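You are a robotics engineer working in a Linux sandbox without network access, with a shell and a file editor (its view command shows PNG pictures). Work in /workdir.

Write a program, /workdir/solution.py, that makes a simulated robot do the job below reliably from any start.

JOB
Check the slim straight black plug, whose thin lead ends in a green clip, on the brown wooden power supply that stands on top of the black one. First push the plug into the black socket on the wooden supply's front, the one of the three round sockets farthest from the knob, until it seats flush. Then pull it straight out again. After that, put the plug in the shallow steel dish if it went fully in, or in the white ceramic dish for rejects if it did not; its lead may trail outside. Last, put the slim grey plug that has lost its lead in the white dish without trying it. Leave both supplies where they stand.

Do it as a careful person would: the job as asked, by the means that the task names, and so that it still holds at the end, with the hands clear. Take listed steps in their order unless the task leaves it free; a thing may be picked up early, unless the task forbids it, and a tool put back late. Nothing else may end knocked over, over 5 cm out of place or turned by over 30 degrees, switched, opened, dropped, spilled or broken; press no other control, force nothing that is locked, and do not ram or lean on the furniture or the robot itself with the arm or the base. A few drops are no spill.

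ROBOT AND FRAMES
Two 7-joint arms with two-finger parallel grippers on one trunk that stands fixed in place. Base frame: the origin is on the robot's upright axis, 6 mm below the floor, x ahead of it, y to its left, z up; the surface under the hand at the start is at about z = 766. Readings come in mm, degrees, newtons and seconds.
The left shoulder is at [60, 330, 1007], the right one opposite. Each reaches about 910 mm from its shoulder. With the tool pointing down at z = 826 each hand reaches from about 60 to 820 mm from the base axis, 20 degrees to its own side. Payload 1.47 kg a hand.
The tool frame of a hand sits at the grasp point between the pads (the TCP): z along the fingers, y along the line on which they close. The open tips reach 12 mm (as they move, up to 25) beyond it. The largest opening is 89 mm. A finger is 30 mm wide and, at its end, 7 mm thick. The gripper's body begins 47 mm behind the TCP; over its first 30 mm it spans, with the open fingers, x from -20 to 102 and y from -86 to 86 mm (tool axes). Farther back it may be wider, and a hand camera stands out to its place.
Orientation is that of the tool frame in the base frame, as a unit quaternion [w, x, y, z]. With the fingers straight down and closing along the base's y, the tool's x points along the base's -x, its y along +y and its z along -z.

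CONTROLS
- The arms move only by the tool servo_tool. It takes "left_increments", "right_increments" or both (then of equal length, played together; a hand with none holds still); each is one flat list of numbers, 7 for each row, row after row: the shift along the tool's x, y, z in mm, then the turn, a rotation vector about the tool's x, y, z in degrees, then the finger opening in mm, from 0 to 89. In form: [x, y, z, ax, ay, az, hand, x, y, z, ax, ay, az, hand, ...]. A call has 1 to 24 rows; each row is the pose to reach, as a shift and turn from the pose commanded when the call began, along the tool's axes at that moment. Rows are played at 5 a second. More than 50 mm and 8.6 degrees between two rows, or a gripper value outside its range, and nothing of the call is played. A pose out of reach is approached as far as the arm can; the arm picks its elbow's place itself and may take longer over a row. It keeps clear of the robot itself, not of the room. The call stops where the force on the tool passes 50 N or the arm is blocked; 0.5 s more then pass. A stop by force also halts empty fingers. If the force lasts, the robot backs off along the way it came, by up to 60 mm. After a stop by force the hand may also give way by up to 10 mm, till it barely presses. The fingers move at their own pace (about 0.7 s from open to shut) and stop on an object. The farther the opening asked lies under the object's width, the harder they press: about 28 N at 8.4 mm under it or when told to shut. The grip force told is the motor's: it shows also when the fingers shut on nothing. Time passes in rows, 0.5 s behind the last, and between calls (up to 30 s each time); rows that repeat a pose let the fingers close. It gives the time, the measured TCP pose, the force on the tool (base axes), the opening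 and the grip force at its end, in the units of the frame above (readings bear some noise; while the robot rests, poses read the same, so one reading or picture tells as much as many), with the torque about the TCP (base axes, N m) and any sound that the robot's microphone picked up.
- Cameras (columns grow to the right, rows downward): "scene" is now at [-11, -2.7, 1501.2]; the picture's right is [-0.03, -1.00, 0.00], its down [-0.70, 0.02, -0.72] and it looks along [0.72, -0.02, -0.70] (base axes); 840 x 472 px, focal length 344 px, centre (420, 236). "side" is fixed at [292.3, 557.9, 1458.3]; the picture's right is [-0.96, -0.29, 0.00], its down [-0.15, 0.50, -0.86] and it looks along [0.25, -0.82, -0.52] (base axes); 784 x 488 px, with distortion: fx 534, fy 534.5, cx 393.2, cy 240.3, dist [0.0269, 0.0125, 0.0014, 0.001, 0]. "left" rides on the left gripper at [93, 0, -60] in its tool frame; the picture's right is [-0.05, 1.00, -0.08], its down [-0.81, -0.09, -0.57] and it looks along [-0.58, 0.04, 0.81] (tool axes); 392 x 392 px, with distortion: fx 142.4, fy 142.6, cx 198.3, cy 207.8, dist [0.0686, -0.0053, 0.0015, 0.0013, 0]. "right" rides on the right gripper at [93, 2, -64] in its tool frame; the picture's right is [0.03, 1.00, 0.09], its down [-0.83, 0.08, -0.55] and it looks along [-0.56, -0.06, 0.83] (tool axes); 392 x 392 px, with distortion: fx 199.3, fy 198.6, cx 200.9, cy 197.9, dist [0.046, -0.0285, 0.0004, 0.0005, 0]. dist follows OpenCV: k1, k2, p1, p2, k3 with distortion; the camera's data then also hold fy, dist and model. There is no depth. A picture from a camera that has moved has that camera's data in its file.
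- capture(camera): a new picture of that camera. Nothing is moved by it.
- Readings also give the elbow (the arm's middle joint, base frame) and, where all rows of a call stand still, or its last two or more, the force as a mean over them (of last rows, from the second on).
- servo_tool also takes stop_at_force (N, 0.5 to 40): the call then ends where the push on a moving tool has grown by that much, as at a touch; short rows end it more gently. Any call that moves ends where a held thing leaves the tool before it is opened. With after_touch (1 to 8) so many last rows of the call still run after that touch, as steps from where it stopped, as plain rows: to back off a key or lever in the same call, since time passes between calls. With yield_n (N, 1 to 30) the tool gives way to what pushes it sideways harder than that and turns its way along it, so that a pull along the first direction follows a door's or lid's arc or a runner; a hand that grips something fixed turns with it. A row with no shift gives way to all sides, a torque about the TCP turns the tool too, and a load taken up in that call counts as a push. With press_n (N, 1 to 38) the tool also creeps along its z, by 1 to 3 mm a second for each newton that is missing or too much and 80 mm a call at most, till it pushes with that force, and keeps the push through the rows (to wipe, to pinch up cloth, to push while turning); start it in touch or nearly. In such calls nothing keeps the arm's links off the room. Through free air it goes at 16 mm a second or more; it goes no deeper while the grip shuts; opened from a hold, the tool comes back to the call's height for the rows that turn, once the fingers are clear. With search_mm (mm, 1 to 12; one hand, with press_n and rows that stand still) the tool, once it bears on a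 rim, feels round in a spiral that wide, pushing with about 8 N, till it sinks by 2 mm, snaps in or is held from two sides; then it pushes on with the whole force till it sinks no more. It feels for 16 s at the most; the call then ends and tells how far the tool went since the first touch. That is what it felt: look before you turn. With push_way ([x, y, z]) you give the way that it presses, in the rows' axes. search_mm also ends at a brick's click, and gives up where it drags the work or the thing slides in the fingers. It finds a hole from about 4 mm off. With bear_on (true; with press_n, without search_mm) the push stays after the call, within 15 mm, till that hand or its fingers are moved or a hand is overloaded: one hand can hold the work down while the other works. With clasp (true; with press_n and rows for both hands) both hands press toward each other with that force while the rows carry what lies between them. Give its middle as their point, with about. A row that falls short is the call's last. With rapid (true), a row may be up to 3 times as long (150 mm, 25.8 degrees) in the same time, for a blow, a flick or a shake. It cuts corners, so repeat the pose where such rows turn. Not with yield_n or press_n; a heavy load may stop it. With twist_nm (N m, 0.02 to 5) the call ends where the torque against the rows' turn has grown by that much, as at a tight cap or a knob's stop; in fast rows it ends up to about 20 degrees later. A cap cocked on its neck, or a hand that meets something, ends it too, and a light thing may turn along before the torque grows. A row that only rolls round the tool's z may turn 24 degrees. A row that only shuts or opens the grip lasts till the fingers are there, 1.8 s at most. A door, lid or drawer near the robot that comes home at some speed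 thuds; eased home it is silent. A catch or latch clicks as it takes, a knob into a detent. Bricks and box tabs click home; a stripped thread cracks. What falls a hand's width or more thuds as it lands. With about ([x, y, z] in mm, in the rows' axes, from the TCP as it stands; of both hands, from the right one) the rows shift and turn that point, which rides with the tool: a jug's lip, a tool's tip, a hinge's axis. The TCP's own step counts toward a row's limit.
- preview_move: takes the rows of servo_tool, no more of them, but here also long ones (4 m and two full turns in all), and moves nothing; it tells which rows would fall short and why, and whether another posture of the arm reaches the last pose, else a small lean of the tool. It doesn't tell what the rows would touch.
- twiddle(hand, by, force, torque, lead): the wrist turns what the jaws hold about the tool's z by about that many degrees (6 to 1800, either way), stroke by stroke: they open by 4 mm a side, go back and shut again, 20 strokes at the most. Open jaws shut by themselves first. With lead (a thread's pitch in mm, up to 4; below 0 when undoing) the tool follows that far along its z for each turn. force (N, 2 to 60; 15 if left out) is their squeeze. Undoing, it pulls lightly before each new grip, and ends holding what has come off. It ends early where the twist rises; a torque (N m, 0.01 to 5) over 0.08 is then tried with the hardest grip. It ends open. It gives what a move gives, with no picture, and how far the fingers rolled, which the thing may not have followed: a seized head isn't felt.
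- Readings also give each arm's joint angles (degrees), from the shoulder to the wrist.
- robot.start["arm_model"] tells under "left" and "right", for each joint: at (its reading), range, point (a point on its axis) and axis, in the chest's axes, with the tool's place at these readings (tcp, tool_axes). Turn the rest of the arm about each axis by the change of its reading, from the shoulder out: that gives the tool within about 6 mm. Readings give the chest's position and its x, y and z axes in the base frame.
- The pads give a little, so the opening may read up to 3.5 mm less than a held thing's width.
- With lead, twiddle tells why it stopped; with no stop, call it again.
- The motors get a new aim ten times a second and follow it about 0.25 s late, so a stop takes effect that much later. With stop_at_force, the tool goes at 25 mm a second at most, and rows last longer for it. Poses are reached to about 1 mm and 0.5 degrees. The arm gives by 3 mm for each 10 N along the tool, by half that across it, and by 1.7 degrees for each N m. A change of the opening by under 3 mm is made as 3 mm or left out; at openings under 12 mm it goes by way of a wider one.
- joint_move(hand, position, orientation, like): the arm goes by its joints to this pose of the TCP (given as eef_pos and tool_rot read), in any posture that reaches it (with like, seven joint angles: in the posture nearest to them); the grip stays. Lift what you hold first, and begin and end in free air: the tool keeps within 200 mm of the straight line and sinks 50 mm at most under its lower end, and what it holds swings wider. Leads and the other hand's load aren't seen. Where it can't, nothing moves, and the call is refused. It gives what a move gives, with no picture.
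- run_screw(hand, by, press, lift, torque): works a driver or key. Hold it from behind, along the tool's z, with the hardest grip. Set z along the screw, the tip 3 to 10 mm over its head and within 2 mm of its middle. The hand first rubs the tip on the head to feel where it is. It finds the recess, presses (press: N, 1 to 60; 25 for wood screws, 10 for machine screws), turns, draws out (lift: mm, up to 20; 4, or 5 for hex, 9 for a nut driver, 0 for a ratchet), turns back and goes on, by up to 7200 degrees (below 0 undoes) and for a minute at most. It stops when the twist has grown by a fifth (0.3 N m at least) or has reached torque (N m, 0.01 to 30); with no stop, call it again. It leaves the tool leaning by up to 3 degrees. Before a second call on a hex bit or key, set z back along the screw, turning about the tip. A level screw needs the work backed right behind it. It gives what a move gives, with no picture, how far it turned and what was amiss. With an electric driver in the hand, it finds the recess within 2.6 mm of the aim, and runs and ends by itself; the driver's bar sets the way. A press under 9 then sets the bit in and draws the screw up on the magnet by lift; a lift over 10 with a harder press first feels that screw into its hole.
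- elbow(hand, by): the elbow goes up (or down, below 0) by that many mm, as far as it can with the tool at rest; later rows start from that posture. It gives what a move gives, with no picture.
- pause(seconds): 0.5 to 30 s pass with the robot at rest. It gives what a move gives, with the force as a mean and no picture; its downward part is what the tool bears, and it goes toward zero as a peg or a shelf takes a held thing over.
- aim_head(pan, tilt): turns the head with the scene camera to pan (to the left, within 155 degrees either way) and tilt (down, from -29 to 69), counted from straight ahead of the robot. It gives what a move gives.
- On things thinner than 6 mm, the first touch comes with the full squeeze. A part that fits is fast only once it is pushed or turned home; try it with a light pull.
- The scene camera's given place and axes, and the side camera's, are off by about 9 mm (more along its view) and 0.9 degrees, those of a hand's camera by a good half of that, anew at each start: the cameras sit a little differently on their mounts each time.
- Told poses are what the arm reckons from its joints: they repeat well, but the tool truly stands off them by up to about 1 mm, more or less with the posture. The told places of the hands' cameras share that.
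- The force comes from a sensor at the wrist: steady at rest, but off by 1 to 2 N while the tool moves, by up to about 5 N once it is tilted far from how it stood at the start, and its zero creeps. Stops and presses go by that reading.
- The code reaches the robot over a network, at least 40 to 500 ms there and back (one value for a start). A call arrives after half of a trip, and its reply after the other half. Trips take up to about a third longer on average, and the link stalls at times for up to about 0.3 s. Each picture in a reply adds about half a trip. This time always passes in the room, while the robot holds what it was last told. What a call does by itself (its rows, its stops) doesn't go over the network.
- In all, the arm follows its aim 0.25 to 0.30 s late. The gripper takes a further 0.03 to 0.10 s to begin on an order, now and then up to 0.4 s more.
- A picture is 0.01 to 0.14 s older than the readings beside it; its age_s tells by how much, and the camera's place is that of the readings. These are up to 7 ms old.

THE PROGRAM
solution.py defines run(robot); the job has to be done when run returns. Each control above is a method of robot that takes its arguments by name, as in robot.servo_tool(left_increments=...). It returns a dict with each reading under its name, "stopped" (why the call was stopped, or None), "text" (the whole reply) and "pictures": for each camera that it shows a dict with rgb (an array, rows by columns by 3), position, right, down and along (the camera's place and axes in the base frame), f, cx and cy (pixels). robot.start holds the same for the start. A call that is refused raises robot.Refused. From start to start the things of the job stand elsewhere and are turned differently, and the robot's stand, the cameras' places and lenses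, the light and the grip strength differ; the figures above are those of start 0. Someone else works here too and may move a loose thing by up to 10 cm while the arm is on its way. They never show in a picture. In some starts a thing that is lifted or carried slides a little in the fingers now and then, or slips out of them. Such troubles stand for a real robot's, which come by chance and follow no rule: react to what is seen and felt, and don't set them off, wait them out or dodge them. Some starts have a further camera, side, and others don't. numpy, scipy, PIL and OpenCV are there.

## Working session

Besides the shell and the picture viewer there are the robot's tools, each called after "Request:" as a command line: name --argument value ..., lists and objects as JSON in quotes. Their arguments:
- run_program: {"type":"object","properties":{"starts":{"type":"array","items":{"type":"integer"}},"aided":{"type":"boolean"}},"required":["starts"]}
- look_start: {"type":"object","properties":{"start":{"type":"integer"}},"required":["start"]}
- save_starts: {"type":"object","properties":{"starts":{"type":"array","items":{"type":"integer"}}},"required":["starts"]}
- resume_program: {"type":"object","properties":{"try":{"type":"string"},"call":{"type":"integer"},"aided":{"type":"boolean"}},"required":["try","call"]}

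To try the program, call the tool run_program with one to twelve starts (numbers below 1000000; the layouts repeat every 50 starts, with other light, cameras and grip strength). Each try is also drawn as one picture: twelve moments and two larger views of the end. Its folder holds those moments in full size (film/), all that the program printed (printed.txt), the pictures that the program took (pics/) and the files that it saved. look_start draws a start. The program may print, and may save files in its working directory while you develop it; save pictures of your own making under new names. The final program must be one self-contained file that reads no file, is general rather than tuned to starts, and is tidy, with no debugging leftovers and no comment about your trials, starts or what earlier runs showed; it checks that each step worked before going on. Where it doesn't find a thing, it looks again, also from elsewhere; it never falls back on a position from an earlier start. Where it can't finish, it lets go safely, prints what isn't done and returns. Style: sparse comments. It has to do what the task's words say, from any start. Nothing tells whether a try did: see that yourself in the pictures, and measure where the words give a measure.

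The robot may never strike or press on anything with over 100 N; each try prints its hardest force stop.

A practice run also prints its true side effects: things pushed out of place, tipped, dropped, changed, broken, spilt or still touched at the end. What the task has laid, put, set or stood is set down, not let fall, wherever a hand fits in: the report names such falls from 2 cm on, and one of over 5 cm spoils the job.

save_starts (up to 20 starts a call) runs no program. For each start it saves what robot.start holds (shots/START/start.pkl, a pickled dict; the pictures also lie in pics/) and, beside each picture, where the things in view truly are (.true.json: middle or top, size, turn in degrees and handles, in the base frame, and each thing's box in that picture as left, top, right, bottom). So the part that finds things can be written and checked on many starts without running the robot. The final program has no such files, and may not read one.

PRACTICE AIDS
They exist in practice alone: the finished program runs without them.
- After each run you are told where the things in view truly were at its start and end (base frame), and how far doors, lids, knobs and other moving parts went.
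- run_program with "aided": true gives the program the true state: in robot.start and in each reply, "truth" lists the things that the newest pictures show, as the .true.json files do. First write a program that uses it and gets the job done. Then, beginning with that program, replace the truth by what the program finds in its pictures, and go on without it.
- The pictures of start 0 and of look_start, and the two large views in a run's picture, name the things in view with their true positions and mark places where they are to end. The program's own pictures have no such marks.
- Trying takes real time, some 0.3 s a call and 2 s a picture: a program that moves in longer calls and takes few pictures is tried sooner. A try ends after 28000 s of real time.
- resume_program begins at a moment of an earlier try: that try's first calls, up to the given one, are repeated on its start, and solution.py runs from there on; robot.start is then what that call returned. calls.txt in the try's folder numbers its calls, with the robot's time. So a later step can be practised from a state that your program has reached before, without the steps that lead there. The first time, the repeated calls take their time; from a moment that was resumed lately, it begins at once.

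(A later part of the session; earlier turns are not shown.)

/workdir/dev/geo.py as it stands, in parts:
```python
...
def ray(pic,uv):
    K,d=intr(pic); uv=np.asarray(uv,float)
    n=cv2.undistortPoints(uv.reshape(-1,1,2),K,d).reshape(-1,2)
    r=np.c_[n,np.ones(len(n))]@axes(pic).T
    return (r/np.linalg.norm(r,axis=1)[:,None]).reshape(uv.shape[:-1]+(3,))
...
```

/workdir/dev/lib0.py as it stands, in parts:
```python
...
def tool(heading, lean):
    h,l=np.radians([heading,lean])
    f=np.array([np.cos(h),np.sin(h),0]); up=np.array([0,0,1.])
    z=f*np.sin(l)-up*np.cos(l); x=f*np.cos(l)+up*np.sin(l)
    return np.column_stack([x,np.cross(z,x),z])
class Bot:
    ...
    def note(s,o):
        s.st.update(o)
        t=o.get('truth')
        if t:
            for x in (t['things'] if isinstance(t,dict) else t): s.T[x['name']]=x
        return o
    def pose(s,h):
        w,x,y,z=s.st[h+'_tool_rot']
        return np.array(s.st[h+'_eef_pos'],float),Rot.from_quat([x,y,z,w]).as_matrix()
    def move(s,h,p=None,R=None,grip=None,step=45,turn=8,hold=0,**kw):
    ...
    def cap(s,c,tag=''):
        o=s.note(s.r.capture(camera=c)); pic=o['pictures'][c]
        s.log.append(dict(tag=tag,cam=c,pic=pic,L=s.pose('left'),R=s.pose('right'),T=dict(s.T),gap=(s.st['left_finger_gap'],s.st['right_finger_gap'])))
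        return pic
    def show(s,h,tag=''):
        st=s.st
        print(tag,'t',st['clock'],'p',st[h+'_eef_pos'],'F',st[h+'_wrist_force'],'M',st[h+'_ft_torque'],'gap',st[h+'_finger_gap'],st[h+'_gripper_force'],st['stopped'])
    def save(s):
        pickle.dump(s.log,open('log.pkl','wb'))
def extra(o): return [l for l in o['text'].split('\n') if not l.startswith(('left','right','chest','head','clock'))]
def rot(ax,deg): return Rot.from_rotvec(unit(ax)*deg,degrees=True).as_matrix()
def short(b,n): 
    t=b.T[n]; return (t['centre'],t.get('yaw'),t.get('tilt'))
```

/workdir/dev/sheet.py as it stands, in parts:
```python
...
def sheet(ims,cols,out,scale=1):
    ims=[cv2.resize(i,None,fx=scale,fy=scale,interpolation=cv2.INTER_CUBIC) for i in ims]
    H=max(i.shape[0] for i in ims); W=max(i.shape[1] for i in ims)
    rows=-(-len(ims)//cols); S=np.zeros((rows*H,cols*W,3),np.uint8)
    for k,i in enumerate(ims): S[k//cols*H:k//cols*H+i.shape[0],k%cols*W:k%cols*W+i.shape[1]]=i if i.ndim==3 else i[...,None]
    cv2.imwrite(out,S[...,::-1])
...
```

Request:
resume_program --try "005_start0" --call 20 --aided true

```text
start 0: the program ran to its end; ended at 154 s after 50 calls; force stops 0; side effects: wood supply is still touched; wood plug black is still touched; picture: runs/006_start0/film.png
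truly, at the start (base frame, mm): straight black plug middle [520.0, -89.0, 771.0], turned -2.0 degrees; wooden power supply middle [849.0, -143.0, 940.0], turned -92.0 degrees; steel parts dish middle [457.0, -226.0, 776.0], turned 175.0 degrees; straight grey plug middle [447.0, -8.0, 771.0], turned -85.0 degrees; white solvent dish middle [559.0, 32.0, 784.0], turned 177.0 degrees; thin green-clip lead middle [446.0, -241.0, 775.0]
truly, at the end (base frame, mm): straight black plug middle [736.0, -95.0, 924.0], turned -93.0 degrees; wooden power supply middle [851.0, -144.0, 940.0], turned -92.0 degrees; steel parts dish middle [457.0, -226.0, 776.0], turned 175.0 degrees; straight grey plug middle [447.0, -8.0, 771.0], turned -85.0 degrees; white solvent dish middle [559.0, 32.0, 784.0], turned 177.0 degrees; wooden supply knob middle [756.0, -184.0, 927.0], turned to -135.0 degrees (shut -135.0, open 135.0); wooden supply switch middle [758.0, -181.0, 955.0], turned to -12.0 degrees (shut -12.0, open 12.0); voltage knob middle [756.0, -165.0, 817.0], turned to -135.0 degrees (shut -135.0, open 135.0); dc power supply middle [829.0, -133.0, 836.0], turned -92.0 degrees; angled black plug middle [757.0, -102.0, 780.0], turned -92.0 degrees; angled red plug middle [756.0, -132.0, 780.0], turned -92.0 degrees; dc supply switch middle [757.0, -165.0, 788.0], turned to -12.0 degrees (shut -12.0, open 12.0); flux tub middle [656.0, -93.0, 783.0], turned -104.0 degrees; iron temperature wheel middle [670.0, -190.0, 785.0], turned to 25.0 degrees (shut -125.0, open 125.0); soldering iron middle [731.0, -194.0, 779.0], turned -1.0 degrees; red supply lead middle [722.0, -34.0, 772.0]
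truly, parts that move: iron temperature wheel turns from -125 (shut) to 125 (open) degrees: 25 at the start, 25 to 25 on the way, 25 at the end; wooden supply knob turns from -135 (shut) to 135 (open) degrees: -135 at the start, -135 to -135 on the way, -135 at the end; wooden supply switch turns from -12 (shut) to 12 (open) degrees: -12 at the start, -12 to -12 on the way, -12 at the end; voltage knob turns from -135 (shut) to 135 (open) degrees: -135 at the start, -135 to -135 on the way, -135 at the end; dc supply switch turns from -12 (shut) to 12 (open) degrees: -12 at the start, -12 to -12 on the way, -12 at the end
0 4 [-2.72  0.19  4.63] [ 5.46 -0.38  3.77] [-1.9, 0.0, -1.3] True
0 3 [-2.74  0.72  2.47] [5.68 0.19 2.83] [-1.5, 0.6, -1.1] True
0 2 [-2.99  0.06  2.41] [5.81 0.41 1.75] [-1.3, 0.1, -1.5] True
0 1 [-2.82 -0.14  0.19] [5.66 0.31 0.89] [-1.8, 0.2, -1.4] True
0 0 [-2.53 -0.85 -0.09] [ 6.21  0.38 -0.27] [-2.3, 1.4, -2.2] True
0 -1 [-2.48 -0.72 -1.2 ] [11.52  0.38 -0.8 ] [-0.5, 1.3, -1.7] False
0 -2 [-3.86 -0.37 -2.32] [ 6.22 -0.17 -2.66] [-1.9, 0.0, -0.8] True
0 -3 [-3.25  0.29 -2.5 ] [ 6.22 -0.27 -3.57] [-1.5, 0.3, -1.5] True
-4 0 [-3.28 -4.32 -0.1 ] [ 6.07 -3.83  0.27] [-2.0, 0.7, -1.8] True
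-3 0 [-2.58 -2.88  1.04] [ 6.52 -2.88 -0.66] [-1.6, 0.1, -1.2] True
-2 0 [-2.25 -1.93  0.29] [ 6.41 -1.76 -0.42] [-1.5, 0.5, -1.2] True
-1 0 [-3.47 -0.62 -0.45] [ 6.78 -1.31  0.43] [-2.0, 0.1, -1.0] True
1 0 [-3.4   1.62  0.32] [ 8.    0.82 -0.83] [-1.8, 1.0, -3.0] True
2 0 [-3.21  2.2  -0.29] [ 7.32  1.5  -0.17] [-1.6, -0.2, -1.8] True
3 0 [-3.31  3.1  -0.69] [ 7.    2.72 -0.78] [-1.7, 0.5, -2.1] True
4 0 [-2.55  3.85 -0.52] [ 7.04  4.05 -0.29] [-1.8, 0.1, -1.9] True
([736.0, -95.0, 924.0], -93.0, 89) ([851.0, -144.0, 940.0], -92.0, 3) [-2.69  4.09  0.04]
```

```bash
cd /workdir && cat > dev/e6.py <<'E'
def run(robot):
    b=Bot(robot); h='right'; b.note(robot.pause(seconds=.5)); b.grip={'left':0,'right':0}
    K=np.array([767.5,-100,922.9]); a=np.array([np.cos(np.radians(-2)),np.sin(np.radians(-2)),0]); R0=tool(-2,60)
    tip=R0.T@(a*45.7-[0,0,21.2])
    R=rot(a,75)@R0
    def tp(): p,Q=b.pose(h); return p+Q@tip-K
    def st(tag): 
        b.cap(h); print(tag,b.st['clock'],tp(),b.st['right_wrist_force'],b.st['left_wrist_force'],b.st['left_eef_pos'],short(b,'straight black plug'),short(b,'wooden power supply'))
    for dy,dz in [(1.5,0),(-1,1.5),(0,-2.5)]:
        t=K+[0,dy,dz]-R@tip
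        b.move(h,t-a*3,R); st('before')
        o=b.move(h,t+a*12,R,step=0.65,stop_at_force=3); st('touch')
        o=b.move(h,hold=4,press_n=20,search_mm=4,push_way=list(R.T@a)); print(extra(o)); st('search')
        for i in range(16):
            o=b.note(robot.servo_tool(right_increments=[*(R.T@a*-2),0,0,0,0])); print('   ',tp(),b.st['right_wrist_force'],b.st['left_wrist_force'],extra(o))
            if tp()[0]<-2: break
        st('out')
    b.save()
E
cat dev/lib0.py dev/e6.py > solution.py
```

```text
(no output)
```

Request:
resume_program --try "005_start0" --call 20 --aided true

```text
start 0: the program ran to its end; ended at 114 s after 48 calls; force stops 0; side effects: wood supply is still touched; wood plug black is still touched; picture: runs/007_start0/film.png
truly, at the start (base frame, mm): straight black plug middle [520.0, -89.0, 771.0], turned -2.0 degrees; wooden power supply middle [849.0, -143.0, 940.0], turned -92.0 degrees; steel parts dish middle [457.0, -226.0, 776.0], turned 175.0 degrees; straight grey plug middle [447.0, -8.0, 771.0], turned -85.0 degrees; white solvent dish middle [559.0, 32.0, 784.0], turned 177.0 degrees; thin green-clip lead middle [446.0, -241.0, 775.0]
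truly, at the end (base frame, mm): straight black plug middle [740.0, -98.0, 921.0], turned -94.0 degrees; wooden power supply middle [851.0, -144.0, 940.0], turned -92.0 degrees; steel parts dish middle [457.0, -226.0, 776.0], turned 175.0 degrees; straight grey plug middle [447.0, -8.0, 771.0], turned -85.0 degrees; white solvent dish middle [559.0, 32.0, 784.0], turned 177.0 degrees; wooden supply knob middle [757.0, -183.0, 927.0], turned to -135.0 degrees (shut -135.0, open 135.0); wooden supply switch middle [759.0, -181.0, 955.0], turned to -12.0 degrees (shut -12.0, open 12.0); dc power supply middle [829.0, -133.0, 836.0], turned -92.0 degrees; angled black plug middle [757.0, -102.0, 780.0], turned -92.0 degrees; angled red plug middle [756.0, -132.0, 780.0], turned -92.0 degrees; dc supply switch middle [757.0, -165.0, 788.0], turned to -12.0 degrees (shut -12.0, open 12.0); flux tub middle [656.0, -93.0, 783.0], turned -104.0 degrees; iron temperature wheel middle [670.0, -190.0, 785.0], turned to 25.0 degrees (shut -125.0, open 125.0); soldering iron middle [731.0, -194.0, 779.0], turned -1.0 degrees; red supply lead middle [722.0, -34.0, 772.0]; thin green-clip lead middle [591.0, -178.0, 814.0]
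truly, parts that move: wooden supply knob turns from -135 (shut) to 135 (open) degrees: -135 at the start, -135 to -135 on the way, -135 at the end; wooden supply switch turns from -12 (shut) to 12 (open) degrees: -12 at the start, -12 to -12 on the way, -12 at the end; dc supply switch turns from -12 (shut) to 12 (open) degrees: -12 at the start, -12 to -12 on the way, -12 at the end; iron temperature wheel turns from -125 (shut) to 125 (open) degrees: 25 at the start, 25 to 25 on the way, 25 at the end
81  1.74] [-2.1, 0.7, -1.9] [-6.2, 2.2, 29.6] [786.5, -89.3, 1000.6] ([745.0, -99.0, 925.0], -91.0, 90) ([850.0, -144.0, 940.0], -92.0, 3)
['the right tool went since the first touch: [10.8, 0.3, -1.6]', 'stopped in row 5 (right hand): it sank and bears again, or is held from two sides; the commanded pose is now the measured one']
search 85.5 [11.32  1.74 -0.62] [-3.1, 0.8, -1.0] [-5.0, 2.0, 29.3] [786.8, -89.1, 1000.4] ([755.0, -98.0, 922.0], -92.0, 89) ([850.0, -144.0, 940.0], -92.0, 2)
    [11.09  1.53 -0.62] [-0.7, 0.4, -1.5] [-4.9, 1.9, 29.4] []
    [ 8.39  1.93 -0.72] [-0.3, 0.1, -1.3] [-5.0, 1.9, 29.2] []
    [ 6.59  1.93 -0.32] [-0.6, -0.3, -1.7] [-4.5, 1.9, 29.0] []
    [ 4.38  1.83 -0.4 ] [-0.5, 0.0, -1.8] [-4.3, 1.6, 29.3] []
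    [ 2.51  2.58 -0.36] [-0.5, 0.4, -1.5] [-4.5, 1.5, 29.2] []
    [ 0.81  2.38 -0.16] [-0.6, 0.5, -1.4] [-4.3, 1.7, 29.2] []
    [-0.99  1.68 -0.56] [-0.7, 0.5, -1.3] [-4.2, 1.5, 29.1] []
    [-3.68  2.14 -0.62] [-1.0, 0.5, -1.6] [-3.9, 1.4, 29.2] []
out 93.7 [-3.68  2.14 -0.62] [-1.0, 0.5, -1.6] [-3.9, 1.4, 29.2] [786.9, -89.4, 1000.4] ([740.0, -98.0, 923.0], -92.0, 89) ([850.0, -144.0, 940.0], -92.0, 3)
before 95.8 [-2.76 -0.26 -2.21] [-0.7, 0.3, -1.6] [-3.9, 1.2, 29.1] [786.9, -89.5, 1000.4] ([741.0, -99.0, 921.0], -94.0, 90) ([851.0, -144.0, 940.0], -92.0, 3)
touch 99.1 [ 2.34  0.94 -2.11] [-1.7, 0.5, -0.3] [-3.5, 1.0, 28.9] [787.0, -89.6, 1000.4] ([746.0, -98.0, 921.0], -94.0, 90) ([851.0, -144.0, 940.0], -92.0, 3)
['the right tool went since the first touch: [10.9, -0.1, 2.4]', 'stopped in row 5 (right hand): it sank and bears again, or is held from two sides; the commanded pose is now the measured one']
search 104.8 [12.64  2.19 -0.99] [-3.5, -0.1, -1.6] [-1.5, 0.2, 29.0] [787.7, -89.5, 1000.3] ([756.0, -98.0, 922.0], -94.0, 89) ([851.0, -144.0, 940.0], -92.0, 3)
    [10.81  1.86 -1.21] [-0.1, 0.0, -0.8] [-2.1, 0.3, 29.0] []
    [ 9.21  2.06 -1.21] [0.1, 0.1, -0.2] [-2.0, 0.2, 28.9] []
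    [ 6.81  2.26 -1.21] [0.1, -0.1, -0.1] [-2.0, 0.3, 29.1] []
    [ 5.31  2.36 -1.11] [-0.1, -0.1, -0.2] [-1.5, 0.1, 28.9] []
    [ 2.77  1.68 -2.47] [-0.7, 0.6, -1.3] [-1.8, 0.2, 29.0] []
    [ 1.14  2.59 -1.59] [-0.9, 0.7, -1.6] [-1.8, 0.2, 28.9] []
    [-1.03  2.28 -1.77] [-0.8, 0.6, -1.4] [-1.6, 0.1, 28.8] []
    [-2.86  2.29 -2.09] [-0.6, 0.3, -1.7] [-1.7, -0.1, 29.1] []
out 113.9 [-2.86  2.29 -2.09] [-0.6, 0.3, -1.7] [-1.7, -0.1, 29.1] [787.8, -89.8, 1000.3] ([740.0, -98.0, 921.0], -94.0, 90) ([851.0, -144.0, 940.0], -92.0, 3)
```

```bash
cd /workdir/dev; head -14 ../runs/007_start0/printed.txt | cut -c1-200; python3 -c "
from geo import *; from sheet import *
L=pickle.load(open('../runs/007_start0/log.pkl','rb'))
ims=[gam(L[i]['pic']['rgb'][185:265,170:250],.6) for i in (0,1,2,3,6,10)]
sheet(ims,3,'../v/a.png',5)
"
```

```text
before 43.4 [-2.92  1.59  0.73] [-0.9, 0.5, -1.4] [-8.1, 3.4, 30.4] [785.7, -88.5, 1000.5] ([742.0, -97.0, 923.0], -93.0, 89) ([849.0, -143.0, 940.0], -92.0, 2)
touch 46.1 [ 0.47  1.27 -0.28] [-1.1, 0.9, -1.5] [-7.8, 3.3, 30.3] [785.8, -88.4, 1000.5] ([745.0, -97.0, 922.0], -93.0, 89) ([849.0, -143.0, 940.0], -92.0, 2)
['the right tool went since the first touch: [3.1, -2.0, 0.1]']
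search 64.3 [10.67  3.17 -1.1 ] [-11.5, 2.2, 1.8] [-6.2, 2.4, 29.4] [786.4, -88.8, 1000.6] ([754.0, -99.0, 922.0], -91.0, 90) ([850.0, -143.0, 940.0], -92.0, 2)
    [10.59  3.05 -1.33] [-7.2, 2.2, 1.3] [-6.2, 2.3, 29.5] []
    [10.58  3.02 -1.43] [-3.5, 3.7, -0.3] [-6.7, 2.3, 29.8] []
    [ 9.81  2.77 -1.38] [0.4, 4.2, -1.0] [-7.0, 2.2, 30.0] []
    [ 7.66  2.3  -1.27] [1.1, 3.7, -0.7] [-7.4, 2.6, 30.1] []
    [ 6.8   1.85 -1.02] [1.4, 3.3, -0.1] [-6.6, 2.3, 29.7] []
    [ 4.6   0.8  -1.16] [0.7, 3.3, -0.4] [-6.8, 2.3, 29.8] []
    [ 1.35 -2.31 -3.41] [-3.5, -0.6, -1.7] [-6.2, 2.4, 29.6] []
    [-0.31 -1.74 -3.64] [-0.8, 0.8, -1.4] [-6.7, 2.5, 29.7] []
    [-1.81 -2.14 -3.54] [-0.5, 0.3, -1.3] [-6.6, 2.4, 30.0] []
    [-3.91 -2.24 -3.44] [-0.8, 0.4, -1.4] [-6.4, 2.3, 29.5] []
```

View /workdir/v/a.png

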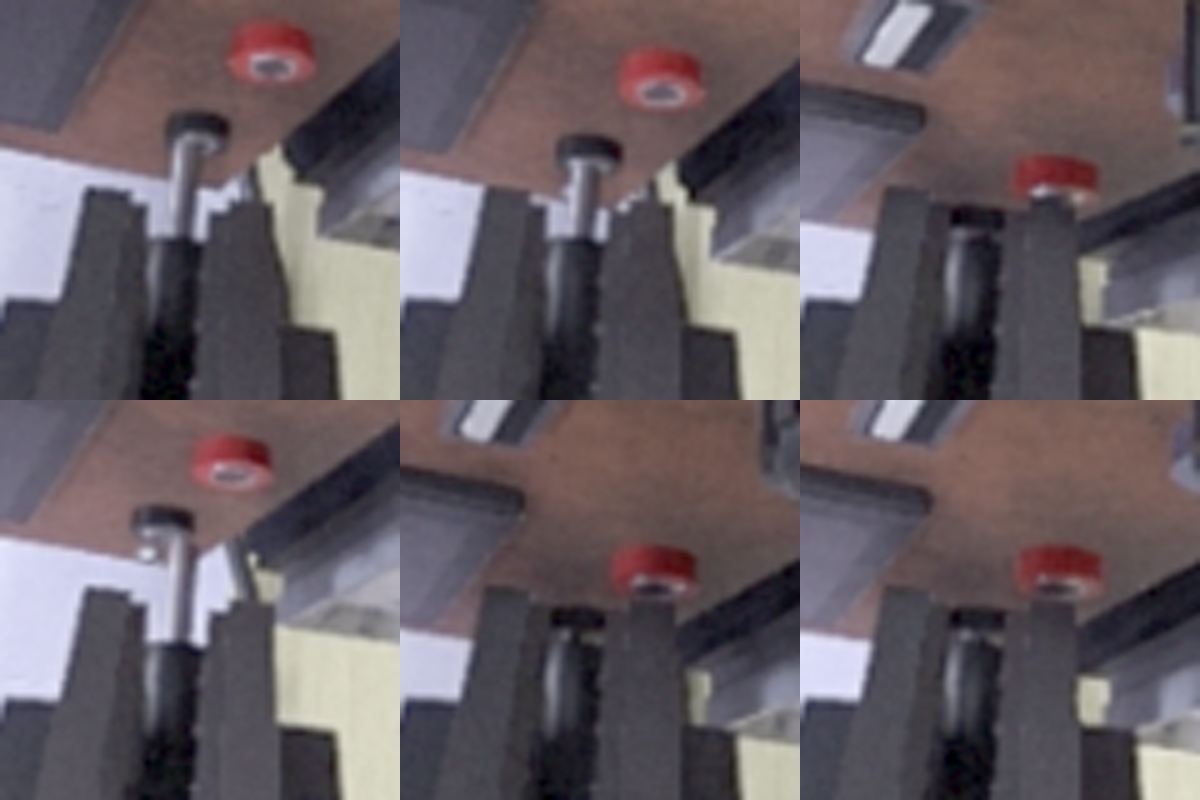

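```bash
cd /workdir && cat > dev/e7.py <<'E'
def run(robot):
    b=Bot(robot); h='right'
    o=b.move('left',[330,200,1200])
    sh=np.array([520.5,-81.5,771]); a=np.array([np.cos(np.radians(88)),np.sin(np.radians(88)),0])
    R=tool(88,60); g=sh-a*32.7; g[2]=766.3+25.5
    b.move(h,g+[0,0,120],R,grip=20)
    b.move(h,g+[0,0,6],R)
    b.move(h,g+[0,0,-4],R,step=0.7,stop_at_force=3)
    b.move(h,grip=0,hold=3); b.show(h); b.cap(h)
    b.move(h,g+[0,0,40],R,step=10)
    b.move(h,g+[0,0,160],R)
    K=np.array([767.5,-99.5,922.7]); a=np.array([np.cos(np.radians(-2)),np.sin(np.radians(-2)),0]); R0=tool(-2,60)
    tip=R0.T@(a*48.7-[0,0,21.2])
    R=rot(a,48)@R0
    t=K-R@tip
    b.move(h,t-a*90,R)
    RL=tool(-42,72)@rot([0,0,1],-30)
    C=np.array([800,-112,979.]); TL=C-RL@[-15,0,25]
    b.move('left',[430,220,1130],tool(-100,30))
    b.move('left',TL-RL[:,2]*120+[0,0,0],RL,grip=0)
    o=b.move('left',TL+[0,0,20],RL)
    o=b.move('left',TL+[0,0,-5],RL,step=1.5,stop_at_force=4)
    o=b.move('left',hold=12,press_n=36,push_way=list(RL.T@[0,0,-1]),bear_on=True); b.show('left')
    def tp(): p,Q=b.pose(h); return p+Q@tip-K
    def st(tag): 
        b.cap(h); print(tag,b.st['clock'],tp(),b.st['right_wrist_force'],b.st['left_wrist_force'],short(b,'straight black plug'),short(b,'wooden power supply'))
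    for dy,dz in [(-12,0),(-26,2.5),(-15,26),(0,3)]:
        t=K+[0,dy,dz]-R@tip
        o=b.move(h,t-a*10,R)
        o=b.move(h,t+a*6,R,step=0.7,stop_at_force=2); st(f'touch {dy} {dz}')
        b.move(h,t-a*10,R)
    t=K-R@tip
    b.move(h,t-a*3,R); st('before')
    o=b.move(h,t+a*6,R,step=0.5,stop_at_force=3); st('touch')
    if tp()[0]<3:
        o=b.move(h,hold=4,press_n=6,search_mm=4,push_way=list(R.T@a)); print(extra(o)); st('search')
    for i in range(24):
        o=b.note(robot.servo_tool(right_increments=[*(R.T@a*1.5),0,0,0,0])); print('   ',tp(),b.st['right_wrist_force'],b.st['left_wrist_force'],b.st['left_eef_pos'],extra(o))
        if b.st['right_wrist_force'][0]<-34: break
    st('in')
    for i in range(30):
        o=b.note(robot.servo_tool(right_increments=[*(R.T@a*-2),0,0,0,0])); print('   ',tp(),b.st['right_wrist_force'],b.st['left_wrist_force'],b.st['left_eef_pos'],extra(o))
        if tp()[0]<-2: break
    st('out')
    b.save()
E
cat dev/lib0.py dev/e7.py > solution.py
```

```text
(no output)
```

Request:
run_program --starts '[0]' --aided true

```text
start 0: the program ran to its end; ended at 114 s after 83 calls; force stops 0; side effects: wood supply is still touched; wood plug black is still touched; picture: runs/008_start0/film.png
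truly, at the start (base frame, mm): straight black plug middle [520.0, -89.0, 771.0], turned -2.0 degrees; wooden power supply middle [849.0, -143.0, 940.0], turned -92.0 degrees; steel parts dish middle [457.0, -226.0, 776.0], turned 175.0 degrees; straight grey plug middle [447.0, -8.0, 771.0], turned -85.0 degrees; white solvent dish middle [559.0, 32.0, 784.0], turned 177.0 degrees; thin green-clip lead middle [446.0, -241.0, 775.0]
truly, at the end (base frame, mm): straight black plug middle [742.0, -99.0, 923.0], turned -92.0 degrees; wooden power supply middle [877.0, -149.0, 940.0], turned -95.0 degrees; steel parts dish middle [457.0, -226.0, 776.0], turned 176.0 degrees; straight grey plug middle [447.0, -8.0, 771.0], turned -85.0 degrees; white solvent dish middle [559.0, 32.0, 784.0], turned 177.0 degrees; wooden supply knob middle [780.0, -184.0, 931.0], turned to -135.0 degrees (shut -135.0, open 135.0); wooden supply switch middle [784.0, -182.0, 959.0], turned to -12.0 degrees (shut -12.0, open 12.0); voltage knob middle [756.0, -164.0, 818.0], turned to -135.0 degrees (shut -135.0, open 135.0); dc power supply middle [829.0, -132.0, 836.0], turned -92.0 degrees; angled black plug middle [757.0, -102.0, 781.0], turned -92.0 degrees; angled red plug middle [756.0, -132.0, 781.0], turned -92.0 degrees; dc supply switch middle [757.0, -164.0, 788.0], turned to -12.0 degrees (shut -12.0, open 12.0); flux tub middle [656.0, -93.0, 783.0], turned -104.0 degrees; iron temperature wheel middle [670.0, -190.0, 785.0], turned to 25.0 degrees (shut -125.0, open 125.0); soldering iron middle [731.0, -194.0, 779.0], turned -1.0 degrees; thin green-clip lead middle [604.0, -172.0, 809.0]
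truly, parts that move: iron temperature wheel turns from -125 (shut) to 125 (open) degrees: 25 at the start, 25 to 25 on the way, 25 at the end; wooden supply knob turns from -135 (shut) to 135 (open) degrees: -135 at the start, -135 to -135 on the way, -135 at the end; wooden supply switch turns from -12 (shut) to 12 (open) degrees: -12 at the start, -12 to -12 on the way, -12 at the end; voltage knob turns from -135 (shut) to 135 (open) degrees: -135 at the start, -135 to -135 on the way, -135 at the end; dc supply switch turns from -12 (shut) to 12 (open) degrees: -12 at the start, -12 to -12 on the way, -12 at the end
940.0], -95.0, 2)
    [39.41 -1.02  1.06] [-5.0, 2.4, -0.1] [0.5, -2.0, 5.9] [792.0, -91.2, 1001.5] ['stops so far: 1']
    [39.12 -1.09  1.04] [-2.3, 2.3, -0.5] [-0.5, -1.6, 5.9] [791.8, -91.2, 1001.4] ['stops so far: 1']
    [37.86 -1.3   1.07] [0.9, 2.5, -1.7] [-0.6, -1.1, 6.1] [791.8, -91.0, 1001.2] ['stops so far: 1']
    [35.16 -1.7   0.67] [0.1, 1.2, -1.0] [-0.4, -1.0, 6.2] [791.9, -90.9, 1001.3] ['stops so far: 1']
    [33.17 -1.66  0.53] [-0.4, 0.6, -1.8] [0.1, -1.3, 6.1] [792.0, -90.7, 1001.6] ['stops so far: 1']
    [31.36 -1.7   1.17] [-0.5, 0.3, -1.4] [0.1, -1.4, 6.3] [792.1, -90.7, 1001.6] ['stops so far: 1']
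    [29.16 -1.8   0.67] [-0.7, 0.3, -1.4] [0.1, -0.9, 6.1] [792.1, -90.7, 1001.6] ['stops so far: 1']
    [27.26 -1.6   0.17] [-0.9, 0.6, -1.1] [0.1, -1.1, 5.9] [792.1, -90.7, 1001.6] ['stops so far: 1']
    [25.06 -1.1   0.47] [-0.9, 0.5, -1.7] [0.2, -1.2, 6.2] [792.1, -90.7, 1001.6] ['stops so far: 1']
    [23.17 -1.46  0.13] [-0.7, 0.4, -1.4] [0.2, -1.1, 6.2] [792.1, -90.7, 1001.6] ['stops so far: 1']
    [21.16 -1.1   0.27] [-0.8, 0.5, -1.4] [0.5, -1.3, 6.2] [792.1, -90.7, 1001.6] ['stops so far: 1']
    [19.26 -1.2   0.37] [-0.8, 0.0, -1.7] [0.3, -1.1, 6.1] [792.1, -90.7, 1001.6] ['stops so far: 1']
    [17.16 -1.    0.57] [-0.6, 0.4, -1.2] [0.1, -1.1, 6.0] [792.1, -90.7, 1001.6] ['stops so far: 1']
    [14.96 -1.2   0.57] [-0.8, 0.3, -1.6] [0.1, -1.1, 6.1] [792.1, -90.7, 1001.6] ['stops so far: 1']
    [12.96 -0.9   0.67] [-0.7, 0.2, -1.4] [0.2, -1.1, 6.1] [792.1, -90.7, 1001.6] ['stops so far: 1']
    [11.27 -1.06  0.63] [-0.6, 0.5, -1.5] [0.2, -1.1, 6.0] [792.1, -90.7, 1001.6] ['stops so far: 1']
    [ 9.37 -0.66  0.83] [-0.6, 0.5, -1.8] [0.3, -1.3, 6.1] [792.1, -90.7, 1001.6] ['stops so far: 1']
    [ 7.36 -1.    0.57] [-0.9, 0.3, -1.4] [0.2, -1.2, 6.0] [792.1, -90.7, 1001.6] ['stops so far: 1']
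    [ 5.96 -0.8   0.47] [-0.4, 0.4, -1.3] [0.3, -1.2, 5.9] [792.1, -90.7, 1001.6] ['stops so far: 1']
    [ 3.76 -0.6   0.67] [-0.6, 0.2, -1.2] [0.2, -1.2, 6.1] [792.1, -90.7, 1001.6] ['stops so far: 1']
    [ 1.76 -0.7   0.87] [-0.7, 0.5, -1.5] [0.1, -1.1, 6.1] [792.1, -90.7, 1001.6] ['stops so far: 1']
    [-0.54 -0.6   0.57] [-0.9, 0.3, -1.3] [0.2, -1.2, 6.0] [792.1, -90.7, 1001.6] ['stops so far: 1']
    [-2.14 -0.6   0.37] [-0.6, 0.5, -1.3] [0.3, -1.4, 6.2] [792.1, -90.7, 1001.6] ['stops so far: 1']
out 113.9 [-2.14 -0.6   0.37] [-0.6, 0.5, -1.3] [0.3, -1.4, 6.2] ([742.0, -99.0, 923.0], -92.0, 90) ([877.0, -149.0, 940.0], -95.0, 2)
```

```bash
cd /workdir/dev; head -35 ../runs/008_start0/printed.txt | sed 's/stopped in row.*asked//' | cut -c1-330 | sed 's/\.0,/,/g; s/  */ /g'; sed -n 10,18p ../runs/008_start0/calls.txt | tr '\n' ';'; python3 -c "
from geo import *; from sheet import *
L=pickle.load(open('../runs/008_start0/log.pkl','rb'))
ims=[gam(L[i]['pic']['rgb'][180:260,165:245],.6) for i in range(1,len(L))]
sheet(ims,5,'../v/a.png',3.6)
"
```

```text
 t 11.6 p [519.7, -113.4, 792.4] F [-0.2, 0.2, 0.6] M [-0.1, 0.03, -0.02] gap 7.3 27.5 None
 t 34.9 p [792.4, -90, 1000.2] F [-0.8, -1.7, 5.4] M [0.37, 0.33, 0.25] gap 0.0 19.2 stopped in row 13 (left hand): the arm was blocked (hand on something outside); the commanded pose is now the measured one
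touch -12 0 40.2 [ -0.55 -11.95 0.44] [-1.2, 0.6, -1.1] [0.6, -2.2, 4.1] ([744, -110, 923.0], -91, 91) ([850, -142, 940.0], -92, 2)
touch -26 2.5 46.1 [ -1.29 -26.25 2.13] [-1.9, 0.7, -1.3] [0.4, -2.3, 3.1] ([743, -125, 925.0], -91, 91) ([849, -143, 940.0], -92, 3)
touch -15 26 52.7 [ -0.11 -13.91 26.47] [-1.9, 0.9, -1.1] [0.2, -1.9, 3.0] ([744, -113, 949.0], -90, 91) ([850, -142, 940.0], -92, 2)
touch 0 3 59.2 [-0.18 0.81 3.28] [-0.9, 0.5, -1.6] [0.1, -2.2, 3.0] ([744, -98, 926.0], -91, 91) ([849, -143, 940.0], -92, 3)
before 61.6 [-2.87 0.61 0.84] [-0.7, 0.4, -1.1] [-0.1, -2, 3.1] ([741, -98, 924.0], -91, 91) ([849, -143, 940.0], -92, 3)
touch 66.7 [ 6.17 -0.14 -0.25] [-1, 0.4, -1.3] [0.2, -2.4, 3.2] ([750, -98, 922.0], -91, 90) ([849, -143, 940.0], -92, 3)
 [ 8.47 0.06 -0.05] [-0.9, 0.4, -1.4] [-0.1, -2.2, 2.9] [792.1, -91.2, 1000.5] ['stops so far: 1']
 [ 9.12 -0.04 -0.5 ] [-1.8, 1.8, -1.6] [0.1, -2.4, 3.0] [792.1, -91.2, 1000.5] ['stops so far: 1']
 [9.56 0.5 0.27] [-5.7, 1, -0.3] [0.3, -2.5, 2.6] [792.1, -91.1, 1000.5] ['stops so far: 1']
 [9.92 0.71 0.42] [-7.3, 1.7, 0.0] [0.2, -2.7, 2.8] [792, -91.1, 1000.6] ['stops so far: 1']
 [11.97 0.44 0.83] [-6.6, 2.1, -0.2] [0.4, -2.3, 2.7] [792, -91.1, 1000.6] ['stops so far: 1']
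 [13.87 0.04 -0.27] [-5.3, 2, -0.7] [0.3, -2.2, 2.8] [792.1, -91.2, 1000.8] ['stops so far: 1']
 [14.32 0.11 -0.26] [-7.6, 2, 0.1] [0.3, -2.2, 2.7] [792, -91.1, 1000.7] ['stops so far: 1']
 [16.36 -0.1 -0.03] [-6.5, 1.9, -0.3] [0.3, -2.3, 3.1] [792, -91.1, 1000.8] ['stops so far: 1']
 [18.76 -0.4 0.07] [-6, 2.1, -0.1] [-0.1, -2.2, 3.3] [792.1, -91.1, 1000.7] ['stops so far: 1']
 [19.12 0.01 0.32] [-6.9, 2, -0.1] [0.1, -2.4, 3.2] [792, -91.1, 1000.9] ['stops so far: 1']
 [20.62 -0.19 0.72] [-7.5, 1.9, 0.2] [0.6, -2.6, 3.5] [792.1, -91, 1000.9] ['stops so far: 1']
 [23.13 -0.96 1. ] [-5.6, 1.8, -0.3] [0.4, -2.6, 3.9] [792.1, -91.1, 1000.9] ['stops so far: 1']
 [23.9 -0.81 1.15] [-8.4, 0.9, 0.8] [0.4, -2.4, 4.0] [791.9, -91, 1001.2] ['stops so far: 1']
 [25.6 -0.31 1.35] [-7.9, 1.5, 0.8] [0.4, -2.1, 4.5] [792, -91, 1001.3] ['stops so far: 1']
 [27.06 -0.67 0.94] [-8.8, 1.3, 1.0] [0.8, -2.6, 4.6] [791.9, -91.2, 1001.3] ['stops so far: 1']
 [27.86 -0.57 0.74] [-10.1, 1.1, 1.9] [1, -2.5, 4.7] [792, -91.1, 1001.3] ['stops so far: 1']
 [28.94 -0.21 0.86] [-9.2, 1.7, 1.5] [0.7, -2.7, 4.9] [791.9, -91.1, 1001.3] ['stops so far: 1']
 [31.26 -0.54 0.79] [-8.2, 1.2, 0.4] [0.9, -2.5, 4.8] [792, -91.1, 1001.4] ['stops so far: 1']
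 [32.22 -0.23 0.97] [-9.6, 1.1, 0.1] [1.4, -2.3, 5.1] [792.2, -90.9, 1001.5] ['stops so far: 1']
 [33.95 -0.01 0.88] [-9.2, 1.3, 0.7] [1, -2.5, 5.2] [792, -91.3, 1001.4] ['stops so far: 1']
 [35.12 0.17 1.07] [-8.4, 1.5, 0.1] [1.2, -2.1, 5.2] [792.2, -91, 1001.5] ['stops so far: 1']
 [36.5 -0.1 1.33] [-11.4, 1.5, 1.8] [1, -2.6, 5.9] [792.1, -91.4, 1001.7] ['stops so far: 1']
 [39.41 -0.92 1.16] [-6.7, 1.5, 0.0] [1.4, -2.3, 5.9] [792.3, -91.3, 1001.5] ['stops so far: 1']
 [39.66 -0.97 1.04] [-8.9, 1.8, 0.9] [1.3, -2.3, 5.8] [792.2, -91.4, 1001.6] ['stops so far: 1']
in 90.9 [39.66 -0.97 1.04] [-8.9, 1.8, 0.9] [1.3, -2.3, 5.8] ([784, -100, 924.0], -94, 90) ([878, -149, 940.0], -95, 2)
 [39.41 -1.02 1.06] [-5, 2.4, -0.1] [0.5, -2, 5.9] [792, -91.2, 1001.5] ['stops so far: 1']
 [39.12 -1.09 1.04] [-2.3, 2.3, -0.5] [-0.5, -1.6, 5.9] [791.8, -91.2, 1001.4] ['stops so far: 1']
10 21.5 s servo_tool;11 24.6 s servo_tool;12 26.8 s servo_tool;13 31.1 s servo_tool;14 34.9 s servo_tool;15 36.1 s servo_tool;16 40.2 s servo_tool;17 40.4 s capture;18 41.5 s servo_tool;
```

View /workdir/v/a.png

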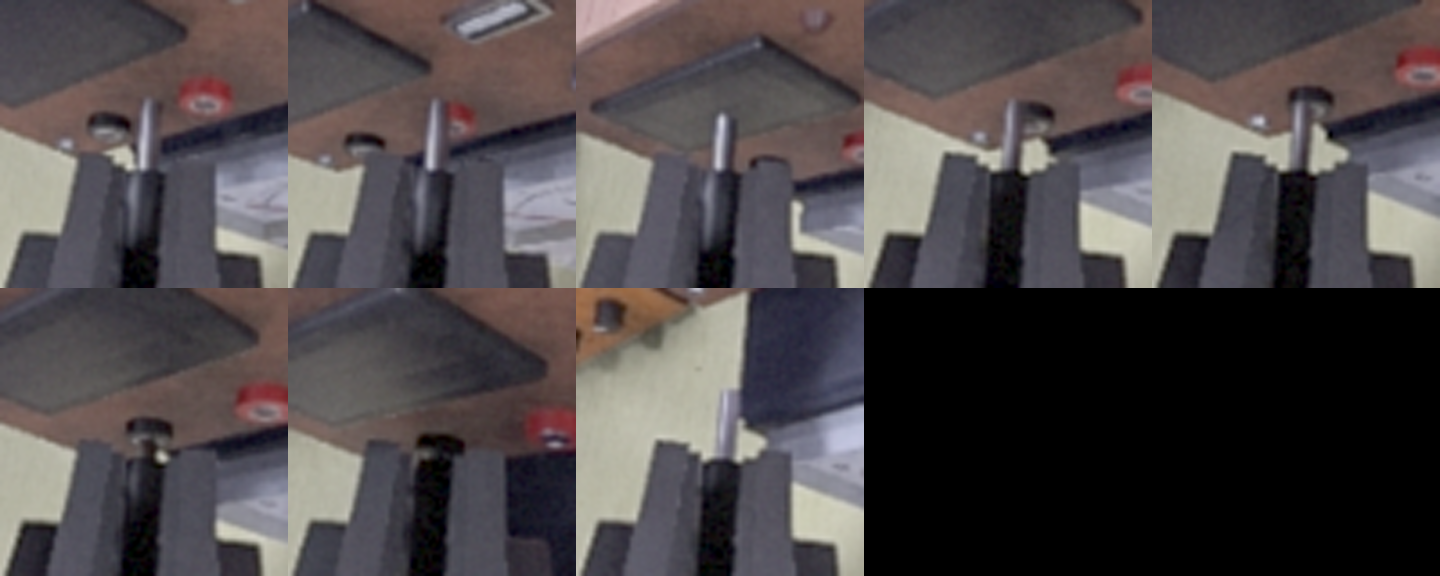

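```bash
cd /workdir && cat > dev/e8.py <<'E'
def run(robot):
    b=Bot(robot); h='right'; b.note(robot.pause(seconds=.5)); b.grip={'left':0,'right':0}
    K=np.array([767.5,-99.5,922.7]); a=np.array([np.cos(np.radians(-2)),np.sin(np.radians(-2)),0]); R0=tool(-2,60)
    tip=R0.T@(a*48.7-[0,0,21.2])
    R=rot(a,48)@R0
    RL=tool(-42,72)@rot([0,0,1],-30)
    o=b.move('left',hold=12,press_n=30,push_way=list(RL.T@[0,0,-1]),bear_on=True); b.show('left')
    def tp(): p,Q=b.pose(h); return p+Q@tip-K
    def st(tag): 
        b.cap(h); print(tag,b.st['clock'],tp(),b.st['right_wrist_force'],b.st['left_wrist_force'],short(b,'straight black plug'),short(b,'wooden power supply'))
    t=K-R@tip
    b.move(h,t-a*3,R); st('before')
    o=b.move(h,t+a*12,R,step=0.7,stop_at_force=3); st('touch')
    if tp()[0]<3:
        o=b.move(h,hold=4,press_n=6,search_mm=4,push_way=list(R.T@a)); print(extra(o)); st('search')
    for f in (8,15,22,28,34):
        o=b.move(h,hold=10,press_n=f,push_way=list(R.T@a),bear_on=True); print(extra(o)); st(f'press {f}')
    for i in range(30):
        o=b.note(robot.servo_tool(right_increments=[*(R.T@a*-3),0,0,0,0])); print('   ',tp(),b.st['right_wrist_force'],b.st['left_wrist_force'],extra(o))
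        if tp()[0]<2: break
    st('out')
    b.save()
E
cat dev/lib0.py dev/e8.py > solution.py
```

```text
(no output)
```

Request:
resume_program --try "008_start0" --call 13 --aided true

```text
start 0: the program ran to its end; ended at 74 s after 29 calls; force stops 0; side effects: wood supply is still touched; wood plug black is still touched; picture: runs/009_start0/film.png
truly, at the start (base frame, mm): straight black plug middle [520.0, -89.0, 771.0], turned -2.0 degrees; wooden power supply middle [849.0, -143.0, 940.0], turned -92.0 degrees; steel parts dish middle [457.0, -226.0, 776.0], turned 175.0 degrees; straight grey plug middle [447.0, -8.0, 771.0], turned -85.0 degrees; white solvent dish middle [559.0, 32.0, 784.0], turned 177.0 degrees; thin green-clip lead middle [446.0, -241.0, 775.0]
truly, at the end (base frame, mm): straight black plug middle [738.0, -99.0, 923.0], turned -91.0 degrees; wooden power supply middle [853.0, -142.0, 940.0], turned -91.0 degrees; steel parts dish middle [457.0, -226.0, 776.0], turned 176.0 degrees; straight grey plug middle [447.0, -8.0, 771.0], turned -85.0 degrees; white solvent dish middle [559.0, 32.0, 784.0], turned 177.0 degrees; wooden supply knob middle [759.0, -184.0, 927.0], turned to -135.0 degrees (shut -135.0, open 135.0); wooden supply switch middle [761.0, -181.0, 955.0], turned to -12.0 degrees (shut -12.0, open 12.0); voltage knob middle [756.0, -165.0, 817.0], turned to -135.0 degrees (shut -135.0, open 135.0); dc power supply middle [828.0, -132.0, 836.0], turned -91.0 degrees; angled black plug middle [756.0, -103.0, 780.0], turned -91.0 degrees; angled red plug middle [756.0, -133.0, 780.0], turned -91.0 degrees; dc supply switch middle [758.0, -165.0, 788.0], turned to -12.0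 degrees (shut -12.0, open 12.0); flux tub middle [656.0, -93.0, 783.0], turned -104.0 degrees; iron temperature wheel middle [670.0, -190.0, 785.0], turned to 25.0 degrees (shut -125.0, open 125.0); soldering iron middle [731.0, -194.0, 779.0], turned -1.0 degrees; red supply lead middle [723.0, -34.0, 772.0]
truly, parts that move: iron temperature wheel turns from -125 (shut) to 125 (open) degrees: 25 at the start, 25 to 25 on the way, 25 at the end; wooden supply knob turns from -135 (shut) to 135 (open) degrees: -135 at the start, -135 to -135 on the way, -135 at the end; wooden supply switch turns from -12 (shut) to 12 (open) degrees: -12 at the start, -12 to -12 on the way, -12 at the end; voltage knob turns from -135 (shut) to 135 (open) degrees: -135 at the start, -135 to -135 on the way, -135 at the end; dc supply switch turns from -12 (shut) to 12 (open) degrees: -12 at the start, -12 to -12 on the way, -12 at the end
 t 35.7 p [790.9, -91.4, 1000.5] F [-9.1, 5.0, 29.7] M [0.12, 0.16, 0.15] gap 0.0 18.4 None
before 37.7 [-1.76 -0.24  0.15] [-1.0, 0.4, -1.3] [-8.5, 4.7, 29.9] ([743.0, -99.0, 923.0], -91.0, 90) ([850.0, -142.0, 940.0], -92.0, 2)
touch 42.5 [ 9.15 -0.05 -0.26] [-1.3, 1.6, -0.4] [-9.4, 4.0, 29.9] ([754.0, -98.0, 922.0], -90.0, 91) ([849.0, -143.0, 940.0], -92.0, 2)
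[]
press 8 45.9 [ 9.55  0.18 -0.5 ] [-8.2, 1.1, 1.5] [-8.1, 4.0, 29.5] ([754.0, -98.0, 922.0], -90.0, 90) ([850.0, -143.0, 940.0], -92.0, 2)
[]
press 15 49.4 [10.16  0.54 -0.95] [-13.9, 0.5, 2.7] [-7.0, 3.3, 29.0] ([754.0, -98.0, 922.0], -90.0, 91) ([850.0, -143.0, 940.0], -92.0, 2)
['heard: snap']
press 22 52.8 [13.15  1.16  0.22] [-21.3, -0.6, 5.7] [-1.8, 0.7, 28.4] ([757.0, -98.0, 923.0], -92.0, 90) ([851.0, -143.0, 941.0], -92.0, 3)
[]
press 28 56.2 [19.15  2.25 -0.93] [-25.2, 0.1, 5.6] [0.7, -0.3, 28.3] ([758.0, -98.0, 923.0], -93.0, 90) ([852.0, -144.0, 941.0], -92.0, 3)
[]
press 34 59.6 [22.6   1.97 -0.7 ] [-34.5, -0.4, 7.8] [8.5, -3.0, 28.2] ([761.0, -98.0, 924.0], -93.0, 89) ([855.0, -144.0, 941.0], -92.0, 3)
    [22.34  2.15 -0.91] [-27.9, 0.2, 5.7] [6.7, -2.3, 28.4] []
    [21.67  2.31 -1.34] [-19.4, 1.1, 2.3] [3.5, -0.9, 28.4] []
    [21.32  2.26 -1.61] [-13.8, 1.9, 0.9] [1.5, -0.4, 28.5] []
    [21.12  2.16 -1.61] [-5.6, 3.0, -0.5] [0.3, -0.2, 28.7] []
    [21.08  2.07 -1.5 ] [1.8, 4.2, -2.3] [0.1, -0.3, 29.0] []
    [21.08  1.85 -1.36] [9.5, 5.4, -4.2] [-0.8, 0.1, 29.1] []
    [19.27  0.76 -1.36] [12.9, 5.0, -4.8] [-5.0, 1.5, 29.5] []
    [11.29  0.2  -1.14] [-0.6, 2.3, -1.3] [-2.5, 0.7, 28.9] ['heard: pop']
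    [ 7.96  1.12 -0.98] [-1.0, 0.7, -1.2] [-2.4, 0.7, 28.9] []
    [ 5.19  0.38 -1.61] [-0.5, 0.7, -1.6] [-2.4, 0.9, 28.9] []
    [ 2.36 -0.08 -1.28] [-0.4, 0.6, -1.4] [-2.6, 1.1, 28.8] []
    [-0.64  0.52 -0.58] [-0.4, 0.1, -1.5] [-2.3, 1.1, 28.9] []
out 73.3 [-0.64  0.52 -0.58] [-0.4, 0.1, -1.5] [-2.3, 1.1, 28.9] ([738.0, -99.0, 923.0], -91.0, 88) ([853.0, -142.0, 940.0], -91.0, 3)
```

```bash
cd /workdir
cat > dev/e9.py <<'E'
def run(robot):
    b=Bot(robot); h='right'
    b.move('left',[300,330,1200]); b.move(h,[330,-380,1200],tool(90,0))
    b.note(robot.aim_head(pan=-3,tilt=46)); b.cap('scene','scene')
    T=lambda n: np.array(b.T[n]['centre'])
    yaw=b.T['wooden power supply']['yaw']+90; Q=rot([0,0,1],yaw); K=T('wooden power supply')+Q@[-86,41.5,-17.5]
    b.move(h,K+Q@[-150,-30,0],tool(yaw,65)); b.cap(h,'panel0')
    b.move(h,K+Q@[-100,-30,-35],tool(yaw,65),grip=50,hold=2); b.cap(h,'panel1')
    b.move(h,K+Q@[-100,30,-35],tool(yaw,65),grip=20,hold=2); b.cap(h,'panel2')
    R0=tool(yaw,60); tip=R0.T@(Q@[44,0,-21.2]); R=rot(Q[:,0],48)@R0
    b.move(h,K-R@tip-Q[:,0]*60,R,grip=8,hold=2); b.cap(h,'near0')
    b.move(h,K-R@tip-Q[:,0]*25,R); b.cap(h,'near1')
    b.move(h,[480,-100,980],tool(45,40),grip=89)
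    b.move(h,[420,-60,950],tool(90,35)); b.cap(h,'survey0')
    b.move(h,[420,-260,950],tool(90,35)); b.cap(h,'survey1')
    P=T('straight black plug'); hd=b.T['straight black plug']['yaw']+90; a=rot([0,0,1],hd)[:,0]
    b.move(h,P-a*35+[0,0,75],tool(hd,45),grip=40); b.cap(h,'black0')
    b.move(h,P-a*24+[0,0,45],tool(hd,55),grip=22,hold=1); b.cap(h,'black1')
    b.move(h,P-a*24+[0,0,100],tool(hd,45),grip=40)
    P=T('straight grey plug'); hd=b.T['straight grey plug']['yaw']+90; a=rot([0,0,1],hd)[:,0]
    b.move(h,P-a*30+[0,0,85],tool(hd,30)); b.cap(h,'grey0')
    b.move(h,P+[0,0,65],tool(hd,0),grip=24); b.cap(h,'grey1')
    b.move(h,P+[0,0,110],tool(hd,0),grip=8)
    for n in ('white solvent dish','steel parts dish'):
        b.move(h,T(n)+[0,-70,110],tool(90,30)); b.cap(h,n[:5])
    b.save()
E
cat dev/lib0.py dev/e9.py > solution.py; cd dev; python3 -c "
from geo import *; from sheet import *
np.set_printoptions(precision=1,suppress=True)
L=pickle.load(open('../runs/004_start0/log.pkl','rb')); e=L[2]; p,R=e['L']; pic=e['pic']
for uv in [(355,184),(356,263),(393,265),(391,186),(402,362),(390,105),(628,254),(663,291),(627,321),(591,285)]:
    o=R.T@(pic['position']-p); r=R.T@ray(pic,uv)
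    print(uv,[o+r*(y-o[1])/r[1] for y in (20,0,-20)])
"
```

```text
(355, 184) [array([ -54.5,   20. , -139.1]), array([ -62.3,    0. , -129.1]), array([ -70.,  -20., -119.])]
(356, 263) [array([-55.8,  20. , -89.3]), array([-63.7,   0. , -75.1]), array([-71.6, -20. , -60.9])]
(393, 265) [array([-33.7,  20. , -92.2]), array([-39.7,   0. , -78.2]), array([-45.8, -20. , -64.2])]
(391, 186) [array([ -34.8,   20. , -140.6]), array([ -40.9,    0. , -130.7]), array([ -47. ,  -20. , -120.8])]
(402, 362) [array([-27.9,  20. , -20.6]), array([-33.4,   0. ,  -0.6]), array([-38.9, -20. ,  19.4])]
(390, 105) [array([ -35.2,   20. , -182.6]), array([ -41.3,    0. , -176.2]), array([ -47.5,  -20. , -169.8])]
(628, 254) [array([  82.7,   20. , -121. ]), array([  86.5,    0. , -109.5]), array([ 90.2, -20. , -97.9])]
(663, 291) [array([ 102. ,   20. , -103.5]), array([107.3,   0. , -90.5]), array([112.7, -20. , -77.4])]
(627, 321) [array([ 90.4,  20. , -82.1]), array([ 94.8,   0. , -67.3]), array([ 99.2, -20. , -52.5])]
(591, 285) [array([  69.9,   20. , -100.2]), array([ 72.6,   0. , -86.9]), array([ 75.3, -20. , -73.6])]
```

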